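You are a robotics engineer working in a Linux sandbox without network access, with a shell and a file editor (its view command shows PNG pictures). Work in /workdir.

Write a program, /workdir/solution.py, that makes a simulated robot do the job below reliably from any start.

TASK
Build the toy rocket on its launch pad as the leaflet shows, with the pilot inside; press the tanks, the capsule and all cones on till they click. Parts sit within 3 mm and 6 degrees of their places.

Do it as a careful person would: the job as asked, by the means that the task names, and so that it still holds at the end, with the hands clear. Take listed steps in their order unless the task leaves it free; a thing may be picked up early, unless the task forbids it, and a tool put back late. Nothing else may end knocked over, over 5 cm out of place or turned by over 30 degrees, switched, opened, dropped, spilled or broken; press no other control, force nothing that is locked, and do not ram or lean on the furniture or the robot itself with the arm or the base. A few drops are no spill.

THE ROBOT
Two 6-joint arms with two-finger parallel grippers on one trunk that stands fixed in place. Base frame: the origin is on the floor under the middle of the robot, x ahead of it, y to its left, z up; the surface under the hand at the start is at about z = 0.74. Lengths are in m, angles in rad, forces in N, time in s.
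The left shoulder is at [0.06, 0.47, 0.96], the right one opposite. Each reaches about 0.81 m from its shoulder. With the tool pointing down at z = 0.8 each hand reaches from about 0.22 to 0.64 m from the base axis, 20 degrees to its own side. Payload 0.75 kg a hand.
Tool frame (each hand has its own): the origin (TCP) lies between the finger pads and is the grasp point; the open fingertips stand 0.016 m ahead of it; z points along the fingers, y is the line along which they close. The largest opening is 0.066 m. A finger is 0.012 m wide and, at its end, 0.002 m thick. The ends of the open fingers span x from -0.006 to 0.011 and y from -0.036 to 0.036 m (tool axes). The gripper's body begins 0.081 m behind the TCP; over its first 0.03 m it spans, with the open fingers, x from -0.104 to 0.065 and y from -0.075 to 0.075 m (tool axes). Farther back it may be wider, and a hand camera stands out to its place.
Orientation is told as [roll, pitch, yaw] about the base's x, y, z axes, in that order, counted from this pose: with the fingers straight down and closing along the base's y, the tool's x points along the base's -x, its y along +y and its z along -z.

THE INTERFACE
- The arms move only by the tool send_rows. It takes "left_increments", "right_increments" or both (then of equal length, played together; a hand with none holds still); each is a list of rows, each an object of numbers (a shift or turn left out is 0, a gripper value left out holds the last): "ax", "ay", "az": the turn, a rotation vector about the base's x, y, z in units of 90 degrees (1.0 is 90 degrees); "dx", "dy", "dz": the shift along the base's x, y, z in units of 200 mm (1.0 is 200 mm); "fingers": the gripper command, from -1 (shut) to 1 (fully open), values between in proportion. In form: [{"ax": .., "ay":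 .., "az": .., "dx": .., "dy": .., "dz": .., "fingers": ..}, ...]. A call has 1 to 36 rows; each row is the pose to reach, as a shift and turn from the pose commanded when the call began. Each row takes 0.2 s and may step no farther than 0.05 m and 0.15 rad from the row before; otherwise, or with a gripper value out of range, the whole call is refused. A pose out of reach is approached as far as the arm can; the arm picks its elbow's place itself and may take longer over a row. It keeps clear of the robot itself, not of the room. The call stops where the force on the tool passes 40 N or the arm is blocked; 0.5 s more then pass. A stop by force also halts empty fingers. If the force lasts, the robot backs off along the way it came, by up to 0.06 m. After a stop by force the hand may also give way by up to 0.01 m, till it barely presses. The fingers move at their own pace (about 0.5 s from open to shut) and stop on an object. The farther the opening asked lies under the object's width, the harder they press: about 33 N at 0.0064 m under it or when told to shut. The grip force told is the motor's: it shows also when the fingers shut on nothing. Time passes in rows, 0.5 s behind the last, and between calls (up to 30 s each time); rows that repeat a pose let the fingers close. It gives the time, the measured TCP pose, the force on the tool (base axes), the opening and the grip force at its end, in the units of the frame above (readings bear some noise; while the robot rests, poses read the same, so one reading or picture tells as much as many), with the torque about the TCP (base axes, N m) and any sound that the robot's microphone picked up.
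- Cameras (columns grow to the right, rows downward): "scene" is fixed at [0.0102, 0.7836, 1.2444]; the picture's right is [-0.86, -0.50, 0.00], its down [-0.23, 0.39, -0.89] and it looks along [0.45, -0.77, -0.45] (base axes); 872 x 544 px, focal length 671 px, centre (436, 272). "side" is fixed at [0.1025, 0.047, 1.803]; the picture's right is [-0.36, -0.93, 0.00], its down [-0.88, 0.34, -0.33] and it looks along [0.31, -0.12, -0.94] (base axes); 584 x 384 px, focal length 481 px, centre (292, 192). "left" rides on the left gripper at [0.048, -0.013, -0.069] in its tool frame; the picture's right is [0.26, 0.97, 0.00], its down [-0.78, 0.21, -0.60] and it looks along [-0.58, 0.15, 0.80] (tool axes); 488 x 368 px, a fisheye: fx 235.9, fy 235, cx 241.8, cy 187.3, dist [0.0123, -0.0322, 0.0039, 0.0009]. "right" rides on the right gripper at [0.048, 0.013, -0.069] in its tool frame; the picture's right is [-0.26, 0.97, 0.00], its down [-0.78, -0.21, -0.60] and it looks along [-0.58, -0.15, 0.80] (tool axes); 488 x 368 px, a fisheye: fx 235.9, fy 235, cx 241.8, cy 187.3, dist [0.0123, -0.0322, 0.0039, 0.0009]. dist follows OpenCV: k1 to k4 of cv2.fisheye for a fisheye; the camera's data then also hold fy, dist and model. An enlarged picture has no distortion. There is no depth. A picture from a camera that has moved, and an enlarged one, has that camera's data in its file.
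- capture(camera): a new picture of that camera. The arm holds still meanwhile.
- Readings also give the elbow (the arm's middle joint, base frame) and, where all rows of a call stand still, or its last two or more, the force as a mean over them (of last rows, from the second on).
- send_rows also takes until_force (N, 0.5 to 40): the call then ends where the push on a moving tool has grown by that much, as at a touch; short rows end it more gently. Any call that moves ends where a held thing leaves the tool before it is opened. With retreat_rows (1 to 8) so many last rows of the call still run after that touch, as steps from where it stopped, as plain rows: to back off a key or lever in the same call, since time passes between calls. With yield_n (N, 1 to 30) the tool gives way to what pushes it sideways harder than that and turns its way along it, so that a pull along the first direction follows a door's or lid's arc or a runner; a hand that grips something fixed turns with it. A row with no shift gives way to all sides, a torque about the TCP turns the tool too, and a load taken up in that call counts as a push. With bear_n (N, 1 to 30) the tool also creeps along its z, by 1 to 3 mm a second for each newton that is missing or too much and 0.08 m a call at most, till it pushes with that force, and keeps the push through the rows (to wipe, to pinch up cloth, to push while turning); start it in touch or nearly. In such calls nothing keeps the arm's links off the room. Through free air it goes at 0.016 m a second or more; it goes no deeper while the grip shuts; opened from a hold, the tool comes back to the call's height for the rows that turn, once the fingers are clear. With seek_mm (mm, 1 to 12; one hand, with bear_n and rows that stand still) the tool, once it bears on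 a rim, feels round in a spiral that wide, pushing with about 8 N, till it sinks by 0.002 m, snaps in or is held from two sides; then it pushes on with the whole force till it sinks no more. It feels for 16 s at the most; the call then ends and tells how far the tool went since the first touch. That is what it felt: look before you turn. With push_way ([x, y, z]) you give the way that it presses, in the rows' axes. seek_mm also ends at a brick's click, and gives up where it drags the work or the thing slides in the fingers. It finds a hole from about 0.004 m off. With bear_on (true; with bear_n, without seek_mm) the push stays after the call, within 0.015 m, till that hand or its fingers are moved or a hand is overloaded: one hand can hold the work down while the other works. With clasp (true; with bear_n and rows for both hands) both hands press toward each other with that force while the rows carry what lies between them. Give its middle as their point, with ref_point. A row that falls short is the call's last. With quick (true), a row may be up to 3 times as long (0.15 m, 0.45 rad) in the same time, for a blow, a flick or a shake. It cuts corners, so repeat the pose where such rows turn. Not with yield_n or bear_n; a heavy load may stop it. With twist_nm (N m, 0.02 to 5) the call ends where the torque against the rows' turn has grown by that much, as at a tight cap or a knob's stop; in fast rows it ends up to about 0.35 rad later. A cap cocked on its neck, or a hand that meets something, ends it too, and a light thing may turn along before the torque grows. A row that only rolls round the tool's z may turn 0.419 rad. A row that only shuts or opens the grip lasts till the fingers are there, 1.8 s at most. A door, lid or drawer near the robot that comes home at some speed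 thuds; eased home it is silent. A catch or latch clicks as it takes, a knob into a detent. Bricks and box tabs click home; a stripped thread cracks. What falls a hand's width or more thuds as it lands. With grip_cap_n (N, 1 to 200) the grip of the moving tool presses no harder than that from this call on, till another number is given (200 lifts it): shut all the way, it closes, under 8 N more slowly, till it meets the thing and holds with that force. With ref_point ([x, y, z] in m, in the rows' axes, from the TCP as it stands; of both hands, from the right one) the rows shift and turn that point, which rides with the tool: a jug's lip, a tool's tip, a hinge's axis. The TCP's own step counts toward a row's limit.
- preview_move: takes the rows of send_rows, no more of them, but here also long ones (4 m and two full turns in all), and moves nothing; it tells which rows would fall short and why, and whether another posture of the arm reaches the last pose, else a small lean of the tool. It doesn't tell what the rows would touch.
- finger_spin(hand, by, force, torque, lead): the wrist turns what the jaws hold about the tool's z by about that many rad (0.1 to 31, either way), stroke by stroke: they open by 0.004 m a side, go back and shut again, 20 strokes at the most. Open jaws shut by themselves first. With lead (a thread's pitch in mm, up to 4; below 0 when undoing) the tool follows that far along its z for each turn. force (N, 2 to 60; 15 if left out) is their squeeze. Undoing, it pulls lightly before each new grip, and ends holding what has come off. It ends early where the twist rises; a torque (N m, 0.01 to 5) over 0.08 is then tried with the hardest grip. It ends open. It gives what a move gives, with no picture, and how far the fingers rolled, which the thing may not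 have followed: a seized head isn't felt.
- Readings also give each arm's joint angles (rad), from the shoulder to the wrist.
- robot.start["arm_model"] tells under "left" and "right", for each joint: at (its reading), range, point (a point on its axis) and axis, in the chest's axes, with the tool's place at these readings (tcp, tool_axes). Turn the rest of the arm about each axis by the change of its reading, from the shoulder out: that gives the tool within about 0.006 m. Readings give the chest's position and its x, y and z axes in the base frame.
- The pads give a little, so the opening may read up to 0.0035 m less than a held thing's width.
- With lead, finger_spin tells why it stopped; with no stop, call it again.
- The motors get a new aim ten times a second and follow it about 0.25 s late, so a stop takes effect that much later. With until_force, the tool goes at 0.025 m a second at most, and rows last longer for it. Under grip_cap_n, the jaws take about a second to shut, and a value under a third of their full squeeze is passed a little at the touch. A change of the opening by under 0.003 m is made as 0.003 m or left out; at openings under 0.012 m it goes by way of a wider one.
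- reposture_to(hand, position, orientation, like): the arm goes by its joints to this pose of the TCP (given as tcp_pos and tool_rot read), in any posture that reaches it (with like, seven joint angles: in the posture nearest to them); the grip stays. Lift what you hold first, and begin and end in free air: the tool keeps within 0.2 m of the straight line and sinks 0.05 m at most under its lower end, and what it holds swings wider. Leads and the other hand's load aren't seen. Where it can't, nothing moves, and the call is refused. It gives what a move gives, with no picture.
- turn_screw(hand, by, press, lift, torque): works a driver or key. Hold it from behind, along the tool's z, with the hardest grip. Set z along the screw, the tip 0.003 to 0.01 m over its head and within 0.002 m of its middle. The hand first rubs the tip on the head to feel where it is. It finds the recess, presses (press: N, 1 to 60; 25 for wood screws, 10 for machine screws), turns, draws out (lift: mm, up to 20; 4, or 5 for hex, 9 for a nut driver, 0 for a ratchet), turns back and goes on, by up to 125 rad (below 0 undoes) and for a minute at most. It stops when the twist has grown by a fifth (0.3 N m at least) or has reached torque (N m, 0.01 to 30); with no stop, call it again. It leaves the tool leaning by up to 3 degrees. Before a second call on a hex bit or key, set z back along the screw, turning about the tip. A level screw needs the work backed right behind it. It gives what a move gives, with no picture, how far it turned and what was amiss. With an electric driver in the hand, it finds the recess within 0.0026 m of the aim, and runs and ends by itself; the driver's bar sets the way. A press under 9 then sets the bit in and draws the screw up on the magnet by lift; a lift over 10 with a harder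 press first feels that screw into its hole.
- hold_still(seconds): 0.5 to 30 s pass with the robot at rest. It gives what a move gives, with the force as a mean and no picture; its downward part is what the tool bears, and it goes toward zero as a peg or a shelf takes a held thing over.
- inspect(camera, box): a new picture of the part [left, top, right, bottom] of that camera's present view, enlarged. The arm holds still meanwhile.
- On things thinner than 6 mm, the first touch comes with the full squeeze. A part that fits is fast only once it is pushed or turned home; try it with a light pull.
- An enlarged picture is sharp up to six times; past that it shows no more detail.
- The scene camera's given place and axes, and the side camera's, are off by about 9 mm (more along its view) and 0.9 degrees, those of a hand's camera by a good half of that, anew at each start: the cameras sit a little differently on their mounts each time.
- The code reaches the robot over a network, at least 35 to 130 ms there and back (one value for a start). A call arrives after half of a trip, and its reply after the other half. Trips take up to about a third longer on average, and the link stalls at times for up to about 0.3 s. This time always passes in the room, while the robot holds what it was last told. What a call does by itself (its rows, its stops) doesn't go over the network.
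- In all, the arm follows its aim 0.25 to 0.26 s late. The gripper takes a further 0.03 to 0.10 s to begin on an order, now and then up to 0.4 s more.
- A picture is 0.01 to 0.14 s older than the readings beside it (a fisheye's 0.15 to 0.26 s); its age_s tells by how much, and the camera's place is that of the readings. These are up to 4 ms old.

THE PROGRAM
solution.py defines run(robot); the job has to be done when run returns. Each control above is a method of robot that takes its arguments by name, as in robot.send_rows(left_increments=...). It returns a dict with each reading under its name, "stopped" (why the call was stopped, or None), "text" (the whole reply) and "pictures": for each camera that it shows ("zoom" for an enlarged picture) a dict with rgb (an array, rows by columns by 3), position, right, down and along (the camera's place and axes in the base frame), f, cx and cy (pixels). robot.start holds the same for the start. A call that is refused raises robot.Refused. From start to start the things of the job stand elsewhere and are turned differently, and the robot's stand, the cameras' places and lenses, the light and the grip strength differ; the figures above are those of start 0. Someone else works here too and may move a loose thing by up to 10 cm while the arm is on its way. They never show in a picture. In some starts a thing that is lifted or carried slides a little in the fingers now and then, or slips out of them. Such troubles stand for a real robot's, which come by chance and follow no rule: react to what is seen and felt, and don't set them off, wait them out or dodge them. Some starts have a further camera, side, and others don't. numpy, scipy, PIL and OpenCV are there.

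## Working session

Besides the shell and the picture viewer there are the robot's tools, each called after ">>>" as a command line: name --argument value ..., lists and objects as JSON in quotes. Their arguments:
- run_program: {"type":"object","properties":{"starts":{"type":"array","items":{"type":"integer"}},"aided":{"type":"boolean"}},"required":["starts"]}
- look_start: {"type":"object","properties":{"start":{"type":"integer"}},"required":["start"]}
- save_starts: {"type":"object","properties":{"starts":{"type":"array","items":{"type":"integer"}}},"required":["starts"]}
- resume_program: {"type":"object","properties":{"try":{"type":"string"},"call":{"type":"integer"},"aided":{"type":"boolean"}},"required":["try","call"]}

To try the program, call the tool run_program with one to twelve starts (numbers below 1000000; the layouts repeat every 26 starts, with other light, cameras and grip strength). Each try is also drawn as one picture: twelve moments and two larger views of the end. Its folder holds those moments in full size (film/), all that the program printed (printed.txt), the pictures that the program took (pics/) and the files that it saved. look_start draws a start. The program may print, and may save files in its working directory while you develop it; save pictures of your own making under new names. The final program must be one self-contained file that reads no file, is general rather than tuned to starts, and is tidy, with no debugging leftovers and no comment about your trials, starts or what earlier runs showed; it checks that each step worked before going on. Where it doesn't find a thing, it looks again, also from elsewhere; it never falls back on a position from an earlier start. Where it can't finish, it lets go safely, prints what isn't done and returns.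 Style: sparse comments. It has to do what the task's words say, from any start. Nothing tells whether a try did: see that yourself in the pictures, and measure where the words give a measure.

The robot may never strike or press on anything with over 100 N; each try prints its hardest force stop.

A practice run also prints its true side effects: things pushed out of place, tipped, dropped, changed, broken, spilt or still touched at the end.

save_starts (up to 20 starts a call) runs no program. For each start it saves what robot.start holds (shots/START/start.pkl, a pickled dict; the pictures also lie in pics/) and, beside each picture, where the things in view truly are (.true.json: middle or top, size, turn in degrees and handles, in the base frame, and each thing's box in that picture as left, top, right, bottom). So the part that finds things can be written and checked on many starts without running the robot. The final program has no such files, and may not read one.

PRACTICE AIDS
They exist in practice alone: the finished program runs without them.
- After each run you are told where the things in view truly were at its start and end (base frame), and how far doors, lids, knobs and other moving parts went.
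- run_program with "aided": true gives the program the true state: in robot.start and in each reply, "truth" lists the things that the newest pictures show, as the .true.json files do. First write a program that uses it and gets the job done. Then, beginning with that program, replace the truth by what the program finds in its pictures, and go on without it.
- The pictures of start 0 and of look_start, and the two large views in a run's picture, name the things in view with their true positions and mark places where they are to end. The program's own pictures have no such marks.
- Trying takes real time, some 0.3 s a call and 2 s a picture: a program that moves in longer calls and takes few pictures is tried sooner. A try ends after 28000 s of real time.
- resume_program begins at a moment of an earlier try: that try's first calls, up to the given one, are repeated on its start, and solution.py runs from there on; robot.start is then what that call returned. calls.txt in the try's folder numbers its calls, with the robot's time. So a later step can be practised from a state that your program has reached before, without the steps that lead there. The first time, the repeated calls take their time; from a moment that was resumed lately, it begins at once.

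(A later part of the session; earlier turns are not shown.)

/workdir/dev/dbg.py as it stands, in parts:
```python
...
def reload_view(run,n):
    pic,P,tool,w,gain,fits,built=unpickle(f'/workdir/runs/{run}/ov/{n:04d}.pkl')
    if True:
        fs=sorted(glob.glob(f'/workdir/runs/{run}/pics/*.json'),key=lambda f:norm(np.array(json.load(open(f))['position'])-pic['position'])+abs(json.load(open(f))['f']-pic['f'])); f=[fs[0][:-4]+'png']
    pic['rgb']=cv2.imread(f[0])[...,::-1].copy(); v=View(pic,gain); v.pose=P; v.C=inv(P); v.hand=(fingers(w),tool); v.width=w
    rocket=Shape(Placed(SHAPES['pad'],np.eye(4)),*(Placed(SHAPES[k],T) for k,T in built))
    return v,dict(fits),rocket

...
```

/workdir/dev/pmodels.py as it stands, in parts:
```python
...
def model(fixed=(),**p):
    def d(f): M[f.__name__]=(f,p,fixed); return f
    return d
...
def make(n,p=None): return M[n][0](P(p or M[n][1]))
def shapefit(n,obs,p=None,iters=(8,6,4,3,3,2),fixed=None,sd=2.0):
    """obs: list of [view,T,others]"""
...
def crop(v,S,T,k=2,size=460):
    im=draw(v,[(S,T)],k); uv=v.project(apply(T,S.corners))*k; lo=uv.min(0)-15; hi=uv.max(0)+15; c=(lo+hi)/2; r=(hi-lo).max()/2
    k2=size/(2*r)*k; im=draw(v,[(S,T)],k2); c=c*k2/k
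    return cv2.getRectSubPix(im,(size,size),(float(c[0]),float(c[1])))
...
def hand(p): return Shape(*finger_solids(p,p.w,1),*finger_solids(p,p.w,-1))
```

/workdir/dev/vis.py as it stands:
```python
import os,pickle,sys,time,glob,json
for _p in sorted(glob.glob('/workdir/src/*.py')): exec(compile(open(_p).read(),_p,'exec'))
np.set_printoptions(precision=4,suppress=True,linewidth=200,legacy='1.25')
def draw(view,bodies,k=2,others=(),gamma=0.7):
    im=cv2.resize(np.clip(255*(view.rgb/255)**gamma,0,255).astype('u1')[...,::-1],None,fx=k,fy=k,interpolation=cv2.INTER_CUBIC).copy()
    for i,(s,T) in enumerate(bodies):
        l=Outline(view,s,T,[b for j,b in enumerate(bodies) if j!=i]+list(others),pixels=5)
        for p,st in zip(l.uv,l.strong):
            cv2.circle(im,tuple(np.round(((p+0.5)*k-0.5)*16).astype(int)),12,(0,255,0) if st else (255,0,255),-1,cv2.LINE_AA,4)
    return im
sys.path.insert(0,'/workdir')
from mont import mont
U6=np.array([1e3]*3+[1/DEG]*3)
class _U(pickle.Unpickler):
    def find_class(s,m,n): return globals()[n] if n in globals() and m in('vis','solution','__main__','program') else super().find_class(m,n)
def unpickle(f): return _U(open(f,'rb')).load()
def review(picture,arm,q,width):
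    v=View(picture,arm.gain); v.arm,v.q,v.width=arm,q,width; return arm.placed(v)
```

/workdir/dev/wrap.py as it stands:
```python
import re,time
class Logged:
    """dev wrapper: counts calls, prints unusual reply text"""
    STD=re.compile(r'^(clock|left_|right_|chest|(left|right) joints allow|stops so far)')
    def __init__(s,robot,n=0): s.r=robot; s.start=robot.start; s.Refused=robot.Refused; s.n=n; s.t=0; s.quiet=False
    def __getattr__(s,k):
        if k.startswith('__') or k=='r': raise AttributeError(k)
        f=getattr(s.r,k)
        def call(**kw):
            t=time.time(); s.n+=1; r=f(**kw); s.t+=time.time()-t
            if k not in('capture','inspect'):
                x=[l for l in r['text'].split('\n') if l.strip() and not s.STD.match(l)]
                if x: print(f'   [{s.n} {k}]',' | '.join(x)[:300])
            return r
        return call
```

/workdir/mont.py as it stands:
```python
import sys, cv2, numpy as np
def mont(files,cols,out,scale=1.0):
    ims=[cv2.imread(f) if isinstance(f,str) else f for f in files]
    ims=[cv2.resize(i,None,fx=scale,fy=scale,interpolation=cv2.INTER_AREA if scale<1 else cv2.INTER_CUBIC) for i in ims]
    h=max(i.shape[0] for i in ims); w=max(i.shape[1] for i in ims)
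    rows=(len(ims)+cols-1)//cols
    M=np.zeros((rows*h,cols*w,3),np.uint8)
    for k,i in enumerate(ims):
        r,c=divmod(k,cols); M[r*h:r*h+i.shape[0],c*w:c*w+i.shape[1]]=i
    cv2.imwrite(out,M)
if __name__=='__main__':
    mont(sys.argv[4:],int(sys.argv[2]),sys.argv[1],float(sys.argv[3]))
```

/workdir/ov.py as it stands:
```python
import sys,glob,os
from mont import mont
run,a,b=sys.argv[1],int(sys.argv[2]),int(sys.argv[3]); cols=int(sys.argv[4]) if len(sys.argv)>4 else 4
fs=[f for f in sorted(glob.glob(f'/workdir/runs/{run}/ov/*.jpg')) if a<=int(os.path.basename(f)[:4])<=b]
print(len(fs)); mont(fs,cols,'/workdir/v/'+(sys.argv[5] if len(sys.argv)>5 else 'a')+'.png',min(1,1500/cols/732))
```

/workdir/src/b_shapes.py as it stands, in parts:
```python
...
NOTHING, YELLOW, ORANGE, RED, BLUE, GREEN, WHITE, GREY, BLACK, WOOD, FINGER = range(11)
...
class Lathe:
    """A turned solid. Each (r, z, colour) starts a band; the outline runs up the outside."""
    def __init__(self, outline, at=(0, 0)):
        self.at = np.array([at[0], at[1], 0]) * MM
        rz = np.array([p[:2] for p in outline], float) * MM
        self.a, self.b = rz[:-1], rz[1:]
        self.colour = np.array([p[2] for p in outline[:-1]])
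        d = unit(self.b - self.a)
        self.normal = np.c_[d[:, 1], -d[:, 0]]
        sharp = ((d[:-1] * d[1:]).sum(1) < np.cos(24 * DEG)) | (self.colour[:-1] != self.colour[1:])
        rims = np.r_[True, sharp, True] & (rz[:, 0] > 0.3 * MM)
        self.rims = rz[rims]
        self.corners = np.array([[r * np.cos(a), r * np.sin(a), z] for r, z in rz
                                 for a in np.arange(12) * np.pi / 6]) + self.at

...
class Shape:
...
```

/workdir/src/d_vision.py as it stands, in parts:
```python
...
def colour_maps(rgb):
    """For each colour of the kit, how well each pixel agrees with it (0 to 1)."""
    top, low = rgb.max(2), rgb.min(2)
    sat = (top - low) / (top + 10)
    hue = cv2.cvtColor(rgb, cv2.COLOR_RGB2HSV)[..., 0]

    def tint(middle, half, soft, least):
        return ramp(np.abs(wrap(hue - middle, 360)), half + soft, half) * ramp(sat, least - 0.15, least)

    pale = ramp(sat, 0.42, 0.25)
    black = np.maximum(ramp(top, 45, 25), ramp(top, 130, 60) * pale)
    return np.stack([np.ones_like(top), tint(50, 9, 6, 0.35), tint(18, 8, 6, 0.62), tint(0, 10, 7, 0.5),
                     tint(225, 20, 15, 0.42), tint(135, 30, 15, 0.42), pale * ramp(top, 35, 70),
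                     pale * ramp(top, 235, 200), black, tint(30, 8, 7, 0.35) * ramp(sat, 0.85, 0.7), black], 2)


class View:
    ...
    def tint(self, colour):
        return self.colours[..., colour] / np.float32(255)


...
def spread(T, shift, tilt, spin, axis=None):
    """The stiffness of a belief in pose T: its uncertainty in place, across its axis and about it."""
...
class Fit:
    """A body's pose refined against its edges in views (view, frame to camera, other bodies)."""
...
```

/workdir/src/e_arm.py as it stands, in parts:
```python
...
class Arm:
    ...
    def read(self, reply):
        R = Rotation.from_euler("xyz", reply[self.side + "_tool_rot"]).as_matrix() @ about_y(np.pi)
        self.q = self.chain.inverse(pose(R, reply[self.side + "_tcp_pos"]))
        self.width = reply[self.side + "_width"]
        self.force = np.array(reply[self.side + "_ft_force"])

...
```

```bash
cd /workdir; sed -n 1,40p runs/026_start6/log.txt | cut -c1-110; awk '$1>=35 && $1<=75 {printf "%s:%s/%s ", $1,$NF,$(NF-1)}' runs/026_start6/lag.txt; echo; sed -n '/== booster/,$p' runs/026_start5/log.txt | cut -c1-110 | head -24;  awk '$1>=327 {printf "%s:%s/%s ", $1,$NF,$(NF-1)}' runs/026_start5/lag.txt; python ov.py 026_start6 35 50 3 a;  python ov.py 026_start5 327 345 3 b
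```

```text
[0.5581 0.0012 0.7395] 68.79411654050298 [0.2 0.1 1.2 1.1 0.2 0.1 0.5 0.1]
[('bell', [601, 366]), ('tail', [401, 321]), ('fuel', [420, 176]), ('oxygen', [463, 414]), ('adapter', [519, 3
== explored call 34 cpu 28 wall 152 mem 252
     move 8.3 [-0.168 -0.022  0.   ] 75
     sight pad 0.68 [ 0.4  1.1 -0.  -0.1 -0.1 -0.1]
     sight pad 0.59 [ 0.   0.   0.2  0.1  0.  -0. ]
Trouble: the fingers did not close on the pad.
     move 8.4 [-0.169 -0.023  0.   ] 75
     sight pad 0.68 [-0.8  0.1 -0.7 -0.1  0.1 -0. ]
     sight pad 0.61 [ 0.7  0.1  0.7  0.1 -0.1  0. ]
Trouble: the fingers did not close on the pad.
     move 8.4 [-0.168 -0.024  0.   ] 75
     sight pad 0.69 [-0.8 -0.2 -0.4 -0.1  0.  -0. ]
     sight pad 0.59 [0.  0.1 0.4 0.  0.  0. ]
Trouble: the fingers did not close on the pad.
     move 8.4 [-0.168 -0.023  0.   ] 75
     sight pad 0.67 [-0.4 -0.2 -0.2 -0.  -0.  -0. ]
     sight pad 0.59 [ 0.4 -0.2  0.1  0.1 -0.   0.1]
Trouble: the fingers did not close on the pad.
     move 8.4 [-0.168 -0.023  0.   ] 75
     sight pad 0.67 [-0.3  0.  -0.  -0.1  0.  -0.1]
     sight pad 0.61 [0.4 0.  0.3 0.  0.  0. ]
     sight pad 0.73 [-0.5 -0.2  1.4  0.  -0.3 -0.2]
     move 0.1 [ 0.003  0.004 -0.   ] 37
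     sight pad 0.76 [ 0.5 -1.8 -1.9 -0.2  0.1  0. ]
     sight pad 0.74 [-0.2 -0.1  0.3 -0.   0.   0. ]
     sight pad 0.76 [ 0.2 -0.7 -1.3  0.  -0.4  0.1]
[ 0.389  -0.013   0.7398] 143.9453598836485
== pad call 83 cpu 34 wall 238 mem 252
     sight bell 0.69 [-0.1  1.   0.2  1.2 -1.6  0. ]
     sight bell 0.65 [ 0.  -0.2 -0.1 -0.2  0.4 -0. ]
     sight bell 0.63 [-0.   0.   0.1  0.   0.1  0. ]
       0.78 0.74 [-0.4  0.4 57.2  0.1 -1.6 -0. ] [ 1.3 -2.5  2. ]
       0.74 0.70 [-0.2 -0.2 45.8 -0.2 -0.2 -0.1] [ 2.2 -1.2  2.5]
     enter
       0.67 0.66 [-1.6 -0.4 32.1 -0.   1.1 -0. ] [-0.7  1.9  1.7]
     down
       0.63 0.71 [-0.1 -0.3  0.3  0.1  1.3  0. ] [0.1 0.7 5.9]
     check [ 0.3 -0.4 -0.2  0.1  0.1  0. ] 0.73 0.66
== bell call 108 cpu 36 wall 277 mem 252
35:0.038/3.1 37:0.038/3.1 39:0.0231/4.5 40:0.0383/0.4 41:0.0383/-5.5 42:0.0383/1.6 44:0.0383/3.4 46:0.0231/4.0 47:0.0383/-0.7 48:0.0383/-5.1 49:0.0383/2.0 51:0.0383/2.3 53:0.0231/2.2 54:0.0383/2.4 55:0.0383/-5.0 56:0.0383/2.5 58:0.0383/3.4 60:0.0231/4.6 61:0.0383/0.2 62:0.0383/-4.9 63:0.0383/3.1 65:0.0383/2.0 67:0.0158/3.0 68:0.0158/16.3 69:0.0158/6.5 70:0.0297/0.3 71:0.0297/-4.7 73:0.0657/1.6 74:0.038/2.9 
== booster call 326 cpu 65 wall 760 mem 238
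     sight booster 0.76 [-10.1  -2.4  -0.8  -0.2   0.5  -0. ]
     sight booster 0.76 [-0.3  0.9  1.  -0.   0.   0. ]
     sight booster 0.70 [-0.2  0.2 -0.3  0.   0.1  0. ]
Trouble: the fingers did not close on the booster.
     sight booster 0.77 [ 0.  -0.1  0.1 -0.  -0.   0. ]
     sight booster 0.68 [-0.3  0.1 -1.   0.   0.1  0. ]
Trouble: the fingers did not close on the booster.
     sight booster 0.76 [-0.2 -0.5 -0.7 -0.1  0.   0. ]
     sight booster 0.67 [ 0.4  0.7  1.6  0.1 -0.1  0. ]
Trouble: the fingers did not close on the booster.
     sight booster 0.76 [ 0.3 -0.2  0.5 -0.  -0.   0. ]
     sight booster 0.77 [ 0.2 -0.7 -0.4  0.  -0.1 -0. ]
     sight booster 0.73 [-0.2  0.  -0.1 -0.   0.1 -0. ]
     sight booster 0.74 [ 0.2  0.2  0.1  0.  -0.  -0. ]
Trouble: the fingers did not close on the booster.
     sight booster 0.78 [ 0.4 -0.4  0.   0.1 -0.1  0. ]
     sight booster 0.75 [-0.3  0.4  0.3 -0.   0.1 -0. ]
     sight booster 0.66 [-0.3  0.2 -0.4  0.   0.1  0. ]
Trouble: the fingers did not close on the booster.
     sight booster 0.76 [ 0.5  0.   0.4 -0.1 -0.   0. ]
     sight booster 0.78 [ 0.1 -0.4 -0.4  0.  -0.1 -0. ]
     sight booster 0.73 [ 0.2  0.  -0.  -0.   0.1 -0. ]
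Trouble: the fingers did not close on the booster.
327:0.0336/2.9 329:0.0336/2.6 331:0.0336/3.6 333:0.0241/2.8 334:0.0342/0.7 335:0.0342/-3.9 336:0.0342/1.7 338:0.0342/2.2 340:0.0241/4.1 341:0.0342/2.7 342:0.0342/-4.3 343:0.0342/0.9 345:0.0342/3.2 347:0.0244/2.1 348:0.0342/2.0 349:0.0342/-3.9 350:0.0342/2.2 352:0.0342/2.6 354:0.0342/2.3 356:0.0342/2.9 358:0.0244/4.7 359:0.0342/2.3 360:0.0342/-4.7 361:0.0342/3.5 363:0.0342/2.9 365:0.0342/2.5 367:0.0241/3.9 368:0.0342/0.7 369:0.0342/-3.9 370:0.0342/2.6 372:0.0342/2.7 374:0.0342/2.6 376:0.0244/4.5 377:0.0342/1.3 5
6
```

View /workdir/v/b.png

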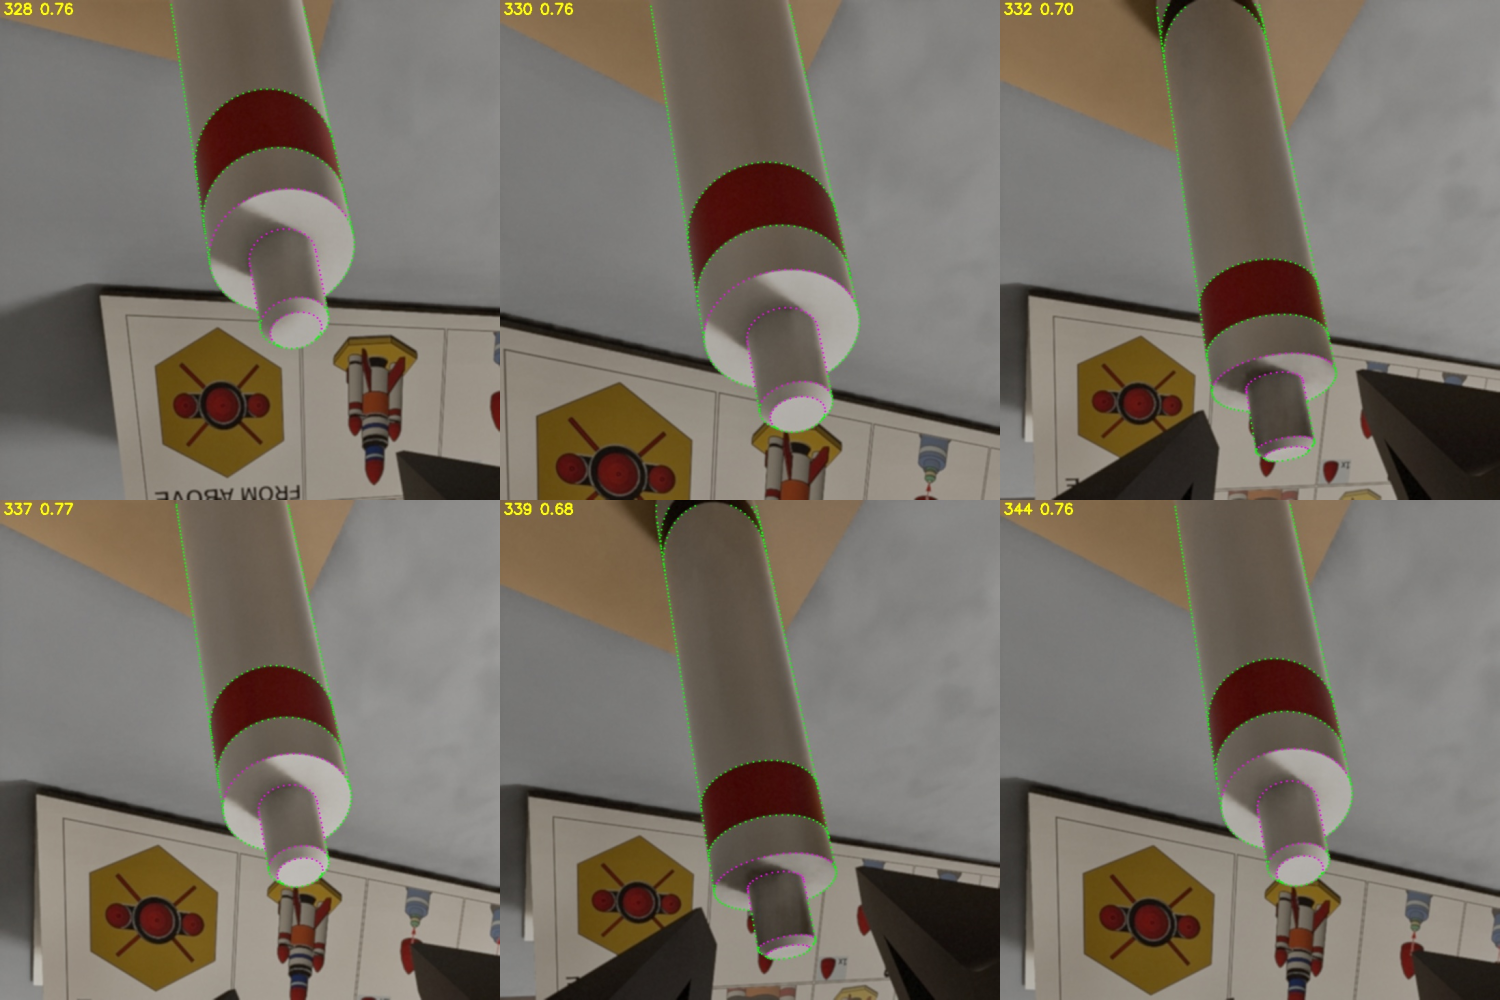

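```bash
cd /workdir; for s in 0 2 4 7 24 1 6; do echo "--- $s"; sed -n '/== capsule/,/== pilot/p' runs/026_start$s/log.txt | cut -c1-110 | head -12; done; python - <<'E'
from mont import mont
import glob,os
fs=[]
for s,n in((0,529),(2,522),(4,494),(7,481)):
    fs+=[f for f in sorted(glob.glob(f'runs/026_start{s}/ov/*.jpg')) if int(f[-8:-4])>n][:3]
mont(fs[:9],3,'v/a.png',0.68)
E
```

```text
--- 0
== capsule call 529 cpu 108 wall 1173 mem 283
     sight pilot 0.54 [-1.8 -1.2  4.   0.6 -2.1  0. ]
     sight pilot 0.55 [-0.  -0.2  0.3  0.3 -0.6  0. ]
     sight pilot 0.43 [ 0.8  0.7 -0.4  0.4 -0.8  0. ]
Trouble: the pilot is not where it was.
     sight pilot 0.63 [ 2.4 -3.2  1.5 -1.5 -1.1 -0. ]
     sight pilot 0.36 [ 1.  -0.8  0.3 -0.9 -0.6 -0. ]
Trouble: the pilot is not where it was.
     sight pilot 0.62 [ 2.1 -3.9  1.4 -1.5 -1.  -0. ]
     sight pilot 0.36 [ 0.9 -0.4  0.9 -0.8 -0.6  0. ]
Trouble: the pilot is not where it was.
     sight pilot 0.61 [ 1.5 -3.1  1.3 -1.6 -1.1 -0. ]
--- 2
== capsule call 522 cpu 102 wall 1162 mem 301
     sight pilot 0.58 [-5.5  0.7  3.2 -0.  -0.5  0. ]
     sight pilot 0.49 [-0.3 -0.4  0.5  0.6 -0.1  0. ]
     sight pilot 0.39 [ 0.3  0.4 -1.2 -0.2  0.5  0. ]
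Trouble: the pilot is not where it was.
     sight pilot 0.55 [ 0.2  1.   2.5  0.5 -0.4  0. ]
     sight pilot 0.54 [-0.3  0.4  0.1 -0.3  0.  -0. ]
     sight pilot 0.43 [ 0.7 -0.3 -0.4  0.3 -0.3  0. ]
Trouble: the pilot is not where it was.
     sight pilot 0.60 [-2.7 -0.4  2.  -1.7  6.5  0.9]
     sight pilot 0.48 [-0.6 -0.1  0.3  1.   0.   0. ]
     sight pilot 0.39 [ 0.9  0.5 -0.7 -0.3  0.7  0. ]
--- 4
== capsule call 494 cpu 100 wall 1173 mem 285
     sight pilot 0.56 [-9.4  2.5  1.  -1.1  0.6 -0. ]
     sight pilot 0.52 [-0.7  2.1  1.2  2.4 -0.8  0.1]
     sight pilot 0.43 [ 0.7 -0.1 -0.9  0.7 -1.   0. ]
Trouble: the pilot is not where it was.
     sight pilot 0.58 [ 0.  -0.5  0.3 -1.2  0.7 -0. ]
     sight pilot 0.52 [-0.5  2.   1.4  2.6 -0.9  0.1]
     sight pilot 0.43 [ 0.8  0.3 -1.   0.7 -1.   0. ]
Trouble: the pilot is not where it was.
     sight pilot 0.60 [ 0.1 -0.6  0.7 -1.4  0.3 -0. ]
     sight pilot 0.52 [-0.7  2.3  1.5  2.5 -1.   0.1]
     sight pilot 0.43 [ 0.8  0.3 -1.2  0.7 -1.   0. ]
--- 7
== capsule call 481 cpu 95 wall 1097 mem 319
     sight pilot 0.68 [-12.    0.1   0.8   1.1  -2.1   0. ]
     sight pilot 0.61 [-0.  -0.2  1.   0.1 -0.7 -0. ]
     sight pilot 0.36 [ 2.5  1.  -1.5 -0.7  0.6 -0. ]
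Trouble: the pilot is not where it was.
     sight pilot 0.69 [-0.5 -0.7  0.8  1.1 -0.7  0. ]
     sight pilot 0.36 [ 2.5  0.6 -0.7 -0.4  0.2 -0. ]
Trouble: the pilot is not where it was.
     sight pilot 0.69 [-0.6 -0.   2.5  0.9 -2.1  0. ]
     sight pilot 0.33 [ 1.5  0.9 -0.7 -0.2  0.1 -0. ]
Trouble: the pilot is not where it was.
     sight pilot 0.68 [-0.5 -0.6  1.8  1.  -0.7  0. ]
--- 24
== capsule call 519 cpu 100 wall 1197 mem 303
     sight pilot 0.68 [-8.5  0.9  1.5 -1.9 -1.2  0.2]
     sight pilot 0.63 [-1.   2.1 -0.2  2.7 -1.3  0.1]
     sight pilot 0.38 [ 2.2  0.2 -1.1  0.   0.2  0. ]
Trouble: the pilot is not where it was.
     sight pilot 0.72 [ 2.  -1.  -0.7 -1.  -2.4  0. ]
     sight pilot 0.63 [-0.4  1.4  1.3  2.5 -1.4  0.1]
     sight pilot 0.37 [ 1.5  0.7 -1.6  0.2  0.2  0. ]
Trouble: the pilot is not where it was.
     sight pilot 0.67 [ 0.6  0.8  0.8  0.8 -2.2  0. ]
     sight pilot 0.37 [ 1.1  0.4 -0.9  0.1 -0.4 -0. ]
Trouble: the pilot is not where it was.
--- 1
== capsule call 579 cpu 110 wall 1251 mem 320
     sight pilot 0.67 [-9.5  3.9  2.4 -2.3 -0.3 -0. ]
     sight pilot 0.68 [-0.6  0.3  0.6 -1.1 -0.8 -0. ]
     sight pilot 0.56 [ 1.  -1.1 -0.8 -0.4 -0.7  0. ]
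       0.69 0.68 [-0.2  1.7 36.5 -0.2  1.  -0.7] [1.1 0.  3.2]
       0.64 0.69 [ 0.2 -0.3 26.4  0.2 -0.  -0. ] [1.2 0.  2.6]
     enter
       0.60 0.67 [-0.4  0.  14.7  0.5  0.2  0.1] [ 0.6 -0.1  3.4]
     down
       0.53 0.63 [-0.  -0.3  2.2  0.4 -0.1  0.3] [ 1.5 -1.   4.1]
     check [ 0.1  0.3  1.5 -1.  -0.3  0. ] 0.73 0.68
== pilot call 601 cpu 116 wall 1299 mem 320
--- 6
== capsule call 539 cpu 107 wall 1269 mem 309
     sight pilot 0.69 [-2.8 -0.1  1.  -2.3 -0.5 -0. ]
     sight pilot 0.49 [ 0.3 -0.1 -0.2 -0.7 -0.7  0. ]
       0.67 0.70 [-0.5  1.  37.3 -0.8  1.  -0.8] [ 2.  -1.5  3. ]
       0.63 0.69 [ 0.   0.9 26.2 -0.1 -0.3  0.3] [ 1.8 -0.3  4. ]
       0.64 0.69 [ 0.4 -1.2 24.9  0.3 -0.1 -0.1] [ 0.4 -0.1  2.8]
       0.64 0.69 [ 0.8 -0.1 25.9  0.1  0.   0. ] [ 3.4 -2.1  3.6]
     enter
       0.61 0.67 [-0.1  0.3 13.6  0.7  0.1  0.1] [ 1.7 -0.8  2.3]
     down
       0.55 0.65 [-0.1  0.5  4.1  0.7 -0.4  0.5] [ 2.1 -1.   3.1]
     check [-0.2  0.1  1.4 -0.9 -0.9  0. ] 0.74 0.69
```

View /workdir/v/a.png

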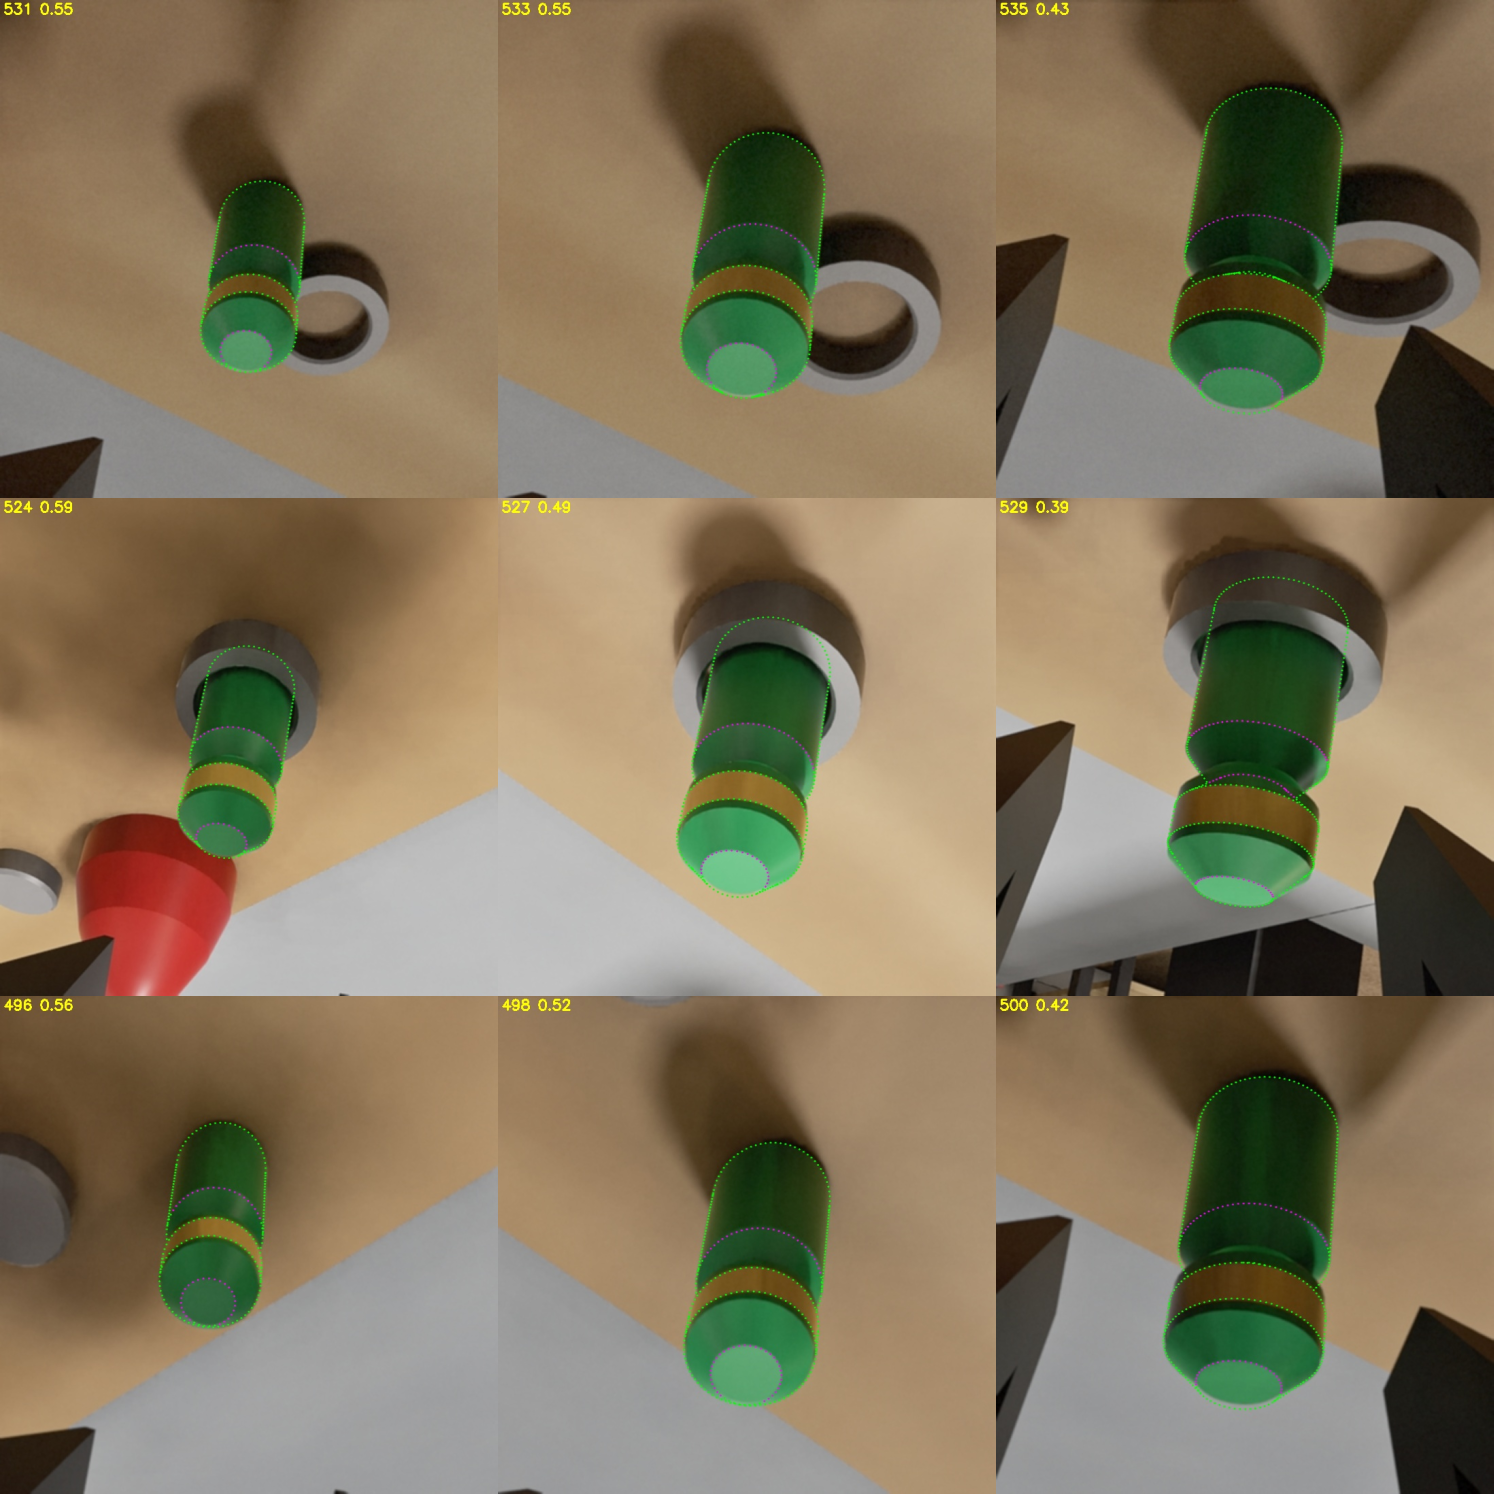

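```bash
cd /workdir; python - <<'E'
p='src/d_vision.py'; s=open(p).read()
s=s.replace('tint(135, 30, 15, 0.42)','tint(125, 40, 15, 0.42)'); open(p,'w').write(s)
E
cd dev; cat > t_cap.py <<'E'
from pmodels import *
from dbg import reload_view
@model(fixed=('top',),R=7.4,h=17,rn=5,zn=20.5,Rh=7.4,h1=23,b0=24,b1=27.5,h2=28.5,rt=3.9,top=32)
def pilot(p): return Shape(Lathe([(0,0,GREEN),(p.R,0,GREEN),(p.R,p.h,GREEN),(p.rn,p.zn,GREEN),(p.Rh,p.h1,GREEN),(p.Rh,p.b0,WOOD),(p.Rh,p.b1,GREEN),(p.Rh,p.h2,GREEN),(p.rt,p.top,GREEN),(0,p.top,GREEN)]))
obs=[]
for s,n in ((0,533),(0,535),(4,498),(4,500),(7,485),(7,487),(24,525)):
    try: v,f,_=reload_view(f'026_start{s}',n)
    except Exception: print('no',s,n); continue
    obs.append([v,v.C@f['pilot'],[(v.hand[0],v.C@v.hand[1])]])
p=shapefit('pilot',obs,sd=1.0); S=make('pilot',p)
print([round(Fit(S,T,[(v,np.eye(4),o)],T,spread(T,.002,.02,.02),(4,3)).score,2) for v,T,o in obs])
ims=[crop(v,S,T) for v,T,_ in (obs[1],obs[3],obs[-1])]
obs=[]
for s in (1,6,8,11):
    for f in sorted(glob.glob(f'/workdir/runs/026_start{s}/ov/*.pkl'))[-14:]:
        fits=dict(unpickle(f)[5])
        if list(fits)==['nose']:
            v,f,_=reload_view(f'026_start{s}',int(f[-8:-4])); obs.append([v,v.C@f['nose'],[(v.hand[0],v.C@v.hand[1])]])
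S=SHAPES['nose']; print([round(Fit(S,T,[(v,np.eye(4),o)],T,spread(T,.002,.02,.02),(4,3)).score,2) for v,T,o in obs])
ims+=[crop(v,S,T) for v,T,_ in obs[1:9:3]]
mont(ims,3,'/workdir/v/a.png')
E
python t_cap.py; cd ..; sed -n '/== pilot/,$p' runs/026_start11/log.txt
```

```text
pilot R=7.87(0.01), h=16.36(0.01), rn=5.25(0.03), zn=19.49(0.02), Rh=7.75(0.01), h1=22.11(0.01), b0=23.52(0.01), b1=27.71(0.01), h2=28.82(0.01), rt=4.17(0.01), top=32.00
[0.71, 0.71, 0.69, 0.66, 0.8, 0.71, 0.74]
[0.77, 0.74, 0.67, 0.81, 0.76, 0.65, 0.78, 0.75, 0.61, 0.73, 0.66, 0.65, 0.64, 0.66]
== pilot call 511 cpu 103 wall 1118 mem 318
     sight nose 0.73 [ 3.6 -4.1  0.8 -0.5 -0.6 -0. ]
     sight nose 0.66 [-0.3  0.5  0.9  1.2  0.8  0. ]
     sight nose 0.66 [-2.2  1.7  0.1  0.3  0.3  0. ]
     sight nose 0.63 [-2.8  2.2  0.  -0.  -0.1 -0. ]
     sight nose 0.66 [-2.6  2.1 -0.3  0.2  0.3  0. ]
       0.79 0.71 [ 1.2  5.  30.9 -0.2 -0.   1.9] [ 0.9 -0.4  2.7]
       0.75 0.71 [-1.  -0.1 23.3 -0.1  0.1 -1.5] [ 1.  -0.8  3.2]
       0.76 0.71 [-1.1 -0.5 24.1 -0.1 -0.  -0.2] [ 0.6 -0.3  3.2]
       0.76 0.71 [-0.1  1.3 23.8 -0.1 -0.  -0.3] [ 0.9 -0.6  3.6]
       0.76 0.70 [-0.3 -1.2 23.7  0.5 -0.1  0.2] [ 0.5 -0.9  3.5]
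       0.76 0.71 [ 1.   0.1 23.6 -0.1 -0.  -0.3] [-0.1  0.2  2.9]
     enter
       0.74 0.77 [ 0.5  0.2 12.9 -0.1 -0.1  0.2] [ 0.5 -0.4  3. ]
     down
       0.75 0.78 [-0.  -0.2  0.9  0.2 -0.1  0.9] [ 1.3 -1.2  4.4]
     push 10 [ 0.1  0.2 12. ]
   [542 send_rows] heard: snap
     push 16 [-1.9  3.1 16.8]
     check [ 0.2 -0.1 -0.6 -0.6 -0.6 -0. ] 0.73 0.84
== nose call 548 cpu 108 wall 1205 mem 318
[]
```

View /workdir/v/a.png

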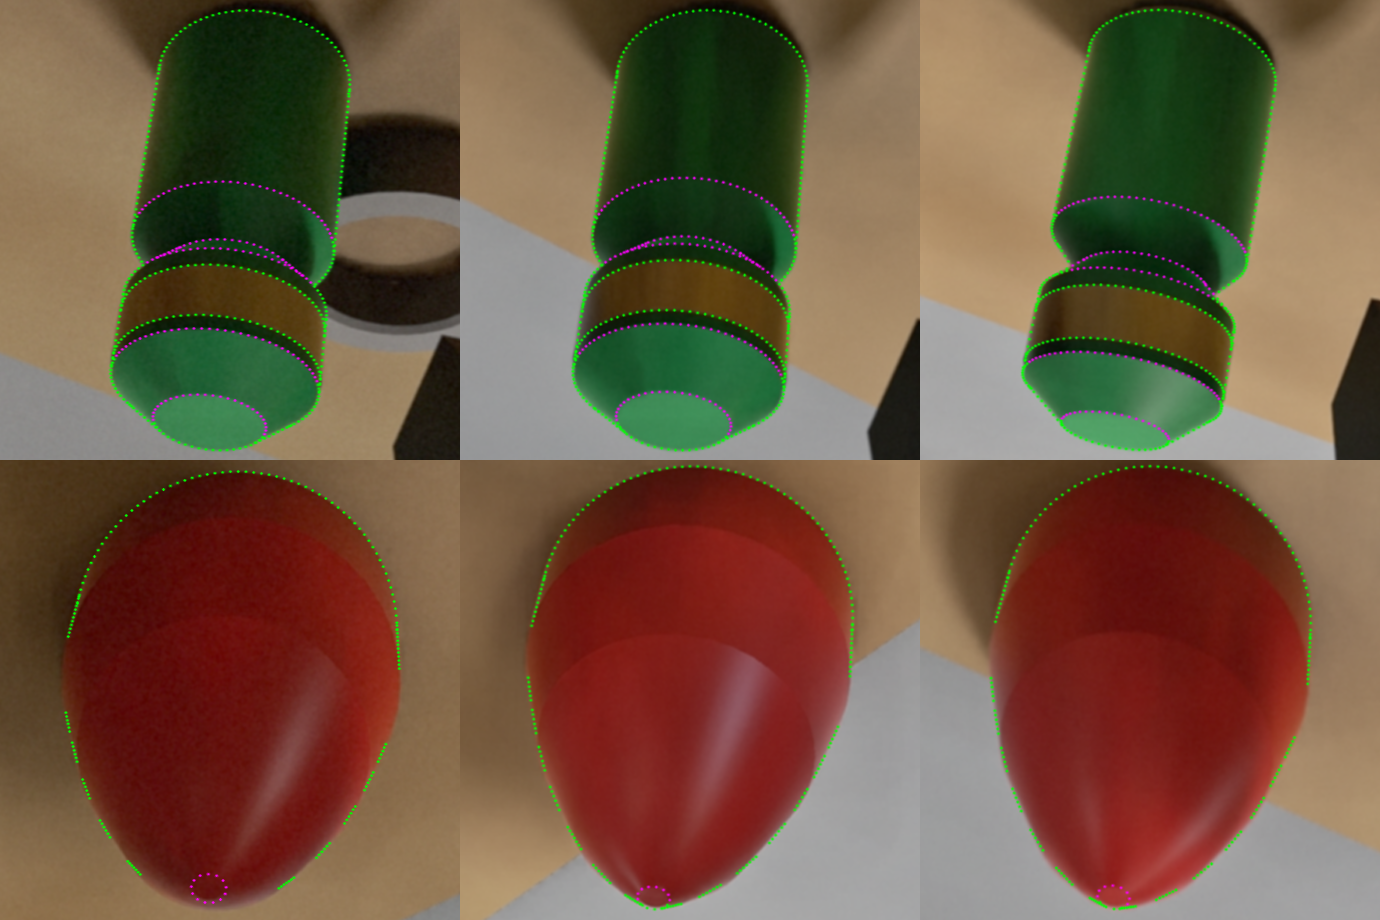

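```bash
cd /workdir; sed -i 's/np.cos(24 \* DEG)) | (self.colour\[:-1\]/np.cos(9 * DEG)) | (self.colour[:-1]/' src/b_shapes.py; cd dev; cat > t_cap.py <<'E'
from pmodels import *
from dbg import reload_view
def og(p): return Shape(Lathe([(0,0,RED),(p.R,0,RED),(p.R,p.h1,RED),(p.r2,p.h2,RED)]+[(p.rt+(p.r2-p.rt)*(1-p.a*s-(1-p.a)*s**2),p.h2+(p.top-p.h2)*s,RED) for s in (0.25,.5,.75,1)]+[(0,p.top,RED)]))
@model(fixed=('R',),R=19,h1=10.5,r2=15.5,h2=22,a=0.8,rt=1.5,top=43)
def nose(p): return og(p)
@model(fixed=('R',),R=13,h1=10,r2=10.8,h2=17,a=0.7,rt=1.4,top=30.5)
def cone(p): return og(p)
ims=[]
for name,ss,lo in(('nose',(1,6,8,11),-14),('cone',(0,1,7),0)):
  obs=[]
  for s in ss:
    for f in sorted(glob.glob(f'/workdir/runs/026_start{s}/ov/*.pkl'))[lo:]:
        fits=dict(unpickle(f)[5])
        if list(fits)==[name] or (name in fits and len(obs)%4==3):
            v,f,r=reload_view(f'026_start{s}',int(f[-8:-4])); obs.append([v,v.C@f[name],[(v.hand[0],v.C@v.hand[1])]])
  p=shapefit(name,obs,sd=1.0); S=make(name,p)
  print([round(Fit(S,T,[(v,np.eye(4),o)],T,spread(T,.002,.02,.02),(4,3)).score,2) for v,T,o in obs])
  ims+=[crop(v,S,T) for v,T,_ in obs[1:8:3]]
mont(ims,3,'/workdir/v/a.png')
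E
python t_cap.py; cd ..; python ov.py 026_start11 512 523 3 b; awk '$1>=512 && $1<=523 {printf "%s:%s/%s,%s,%s ", $1,$NF,$(NF-3),$(NF-2),$(NF-1)}' runs/026_start11/lag.txt;  awk '$1>=585 && $1<=592 {printf "%s:%s ", $1,$NF}' runs/026_start1/lag.txt
```

```text
nose R=19.00, h1=9.96(0.01), r2=15.33(0.05), h2=22.63(0.17), a=0.51(0.01), rt=1.85(0.02), top=42.19(0.02)
[0.78, 0.74, 0.66, 0.73, 0.8, 0.75, 0.68, 0.76, 0.75, 0.72, 0.61, 0.7, 0.7, 0.66, 0.67, 0.66, 0.66]
cone R=13.00, h1=9.97(0.02), r2=10.27(0.03), h2=18.25(0.09), a=0.61(0.01), rt=1.53(0.01), top=30.11(0.02)
[0.69, 0.69, 0.66, 0.67, 0.7, 0.75, 0.77, 0.68, 0.71, 0.55, 0.56, 0.63, 0.67, 0.68, 0.62, 0.69, 0.73, 0.67, 0.65, 0.66, 0.72, 0.71, 0.71, 0.67]
5
512:0.0596/0.9,0.8,2.7 514:0.0596/0.3,0.8,4.7 516:0.0594/2.1,1.1,6.6 518:0.0594/1.2,1.5,6.9 520:0.0594/0.1,3.4,11.8 522:0.0364/-2.3,2.6,12.7 523:0.0364/0.9,-0.4,2.7 586:0.0133 587:0.0133 589:0.0133 591:0.0133 592:0.0133 
```

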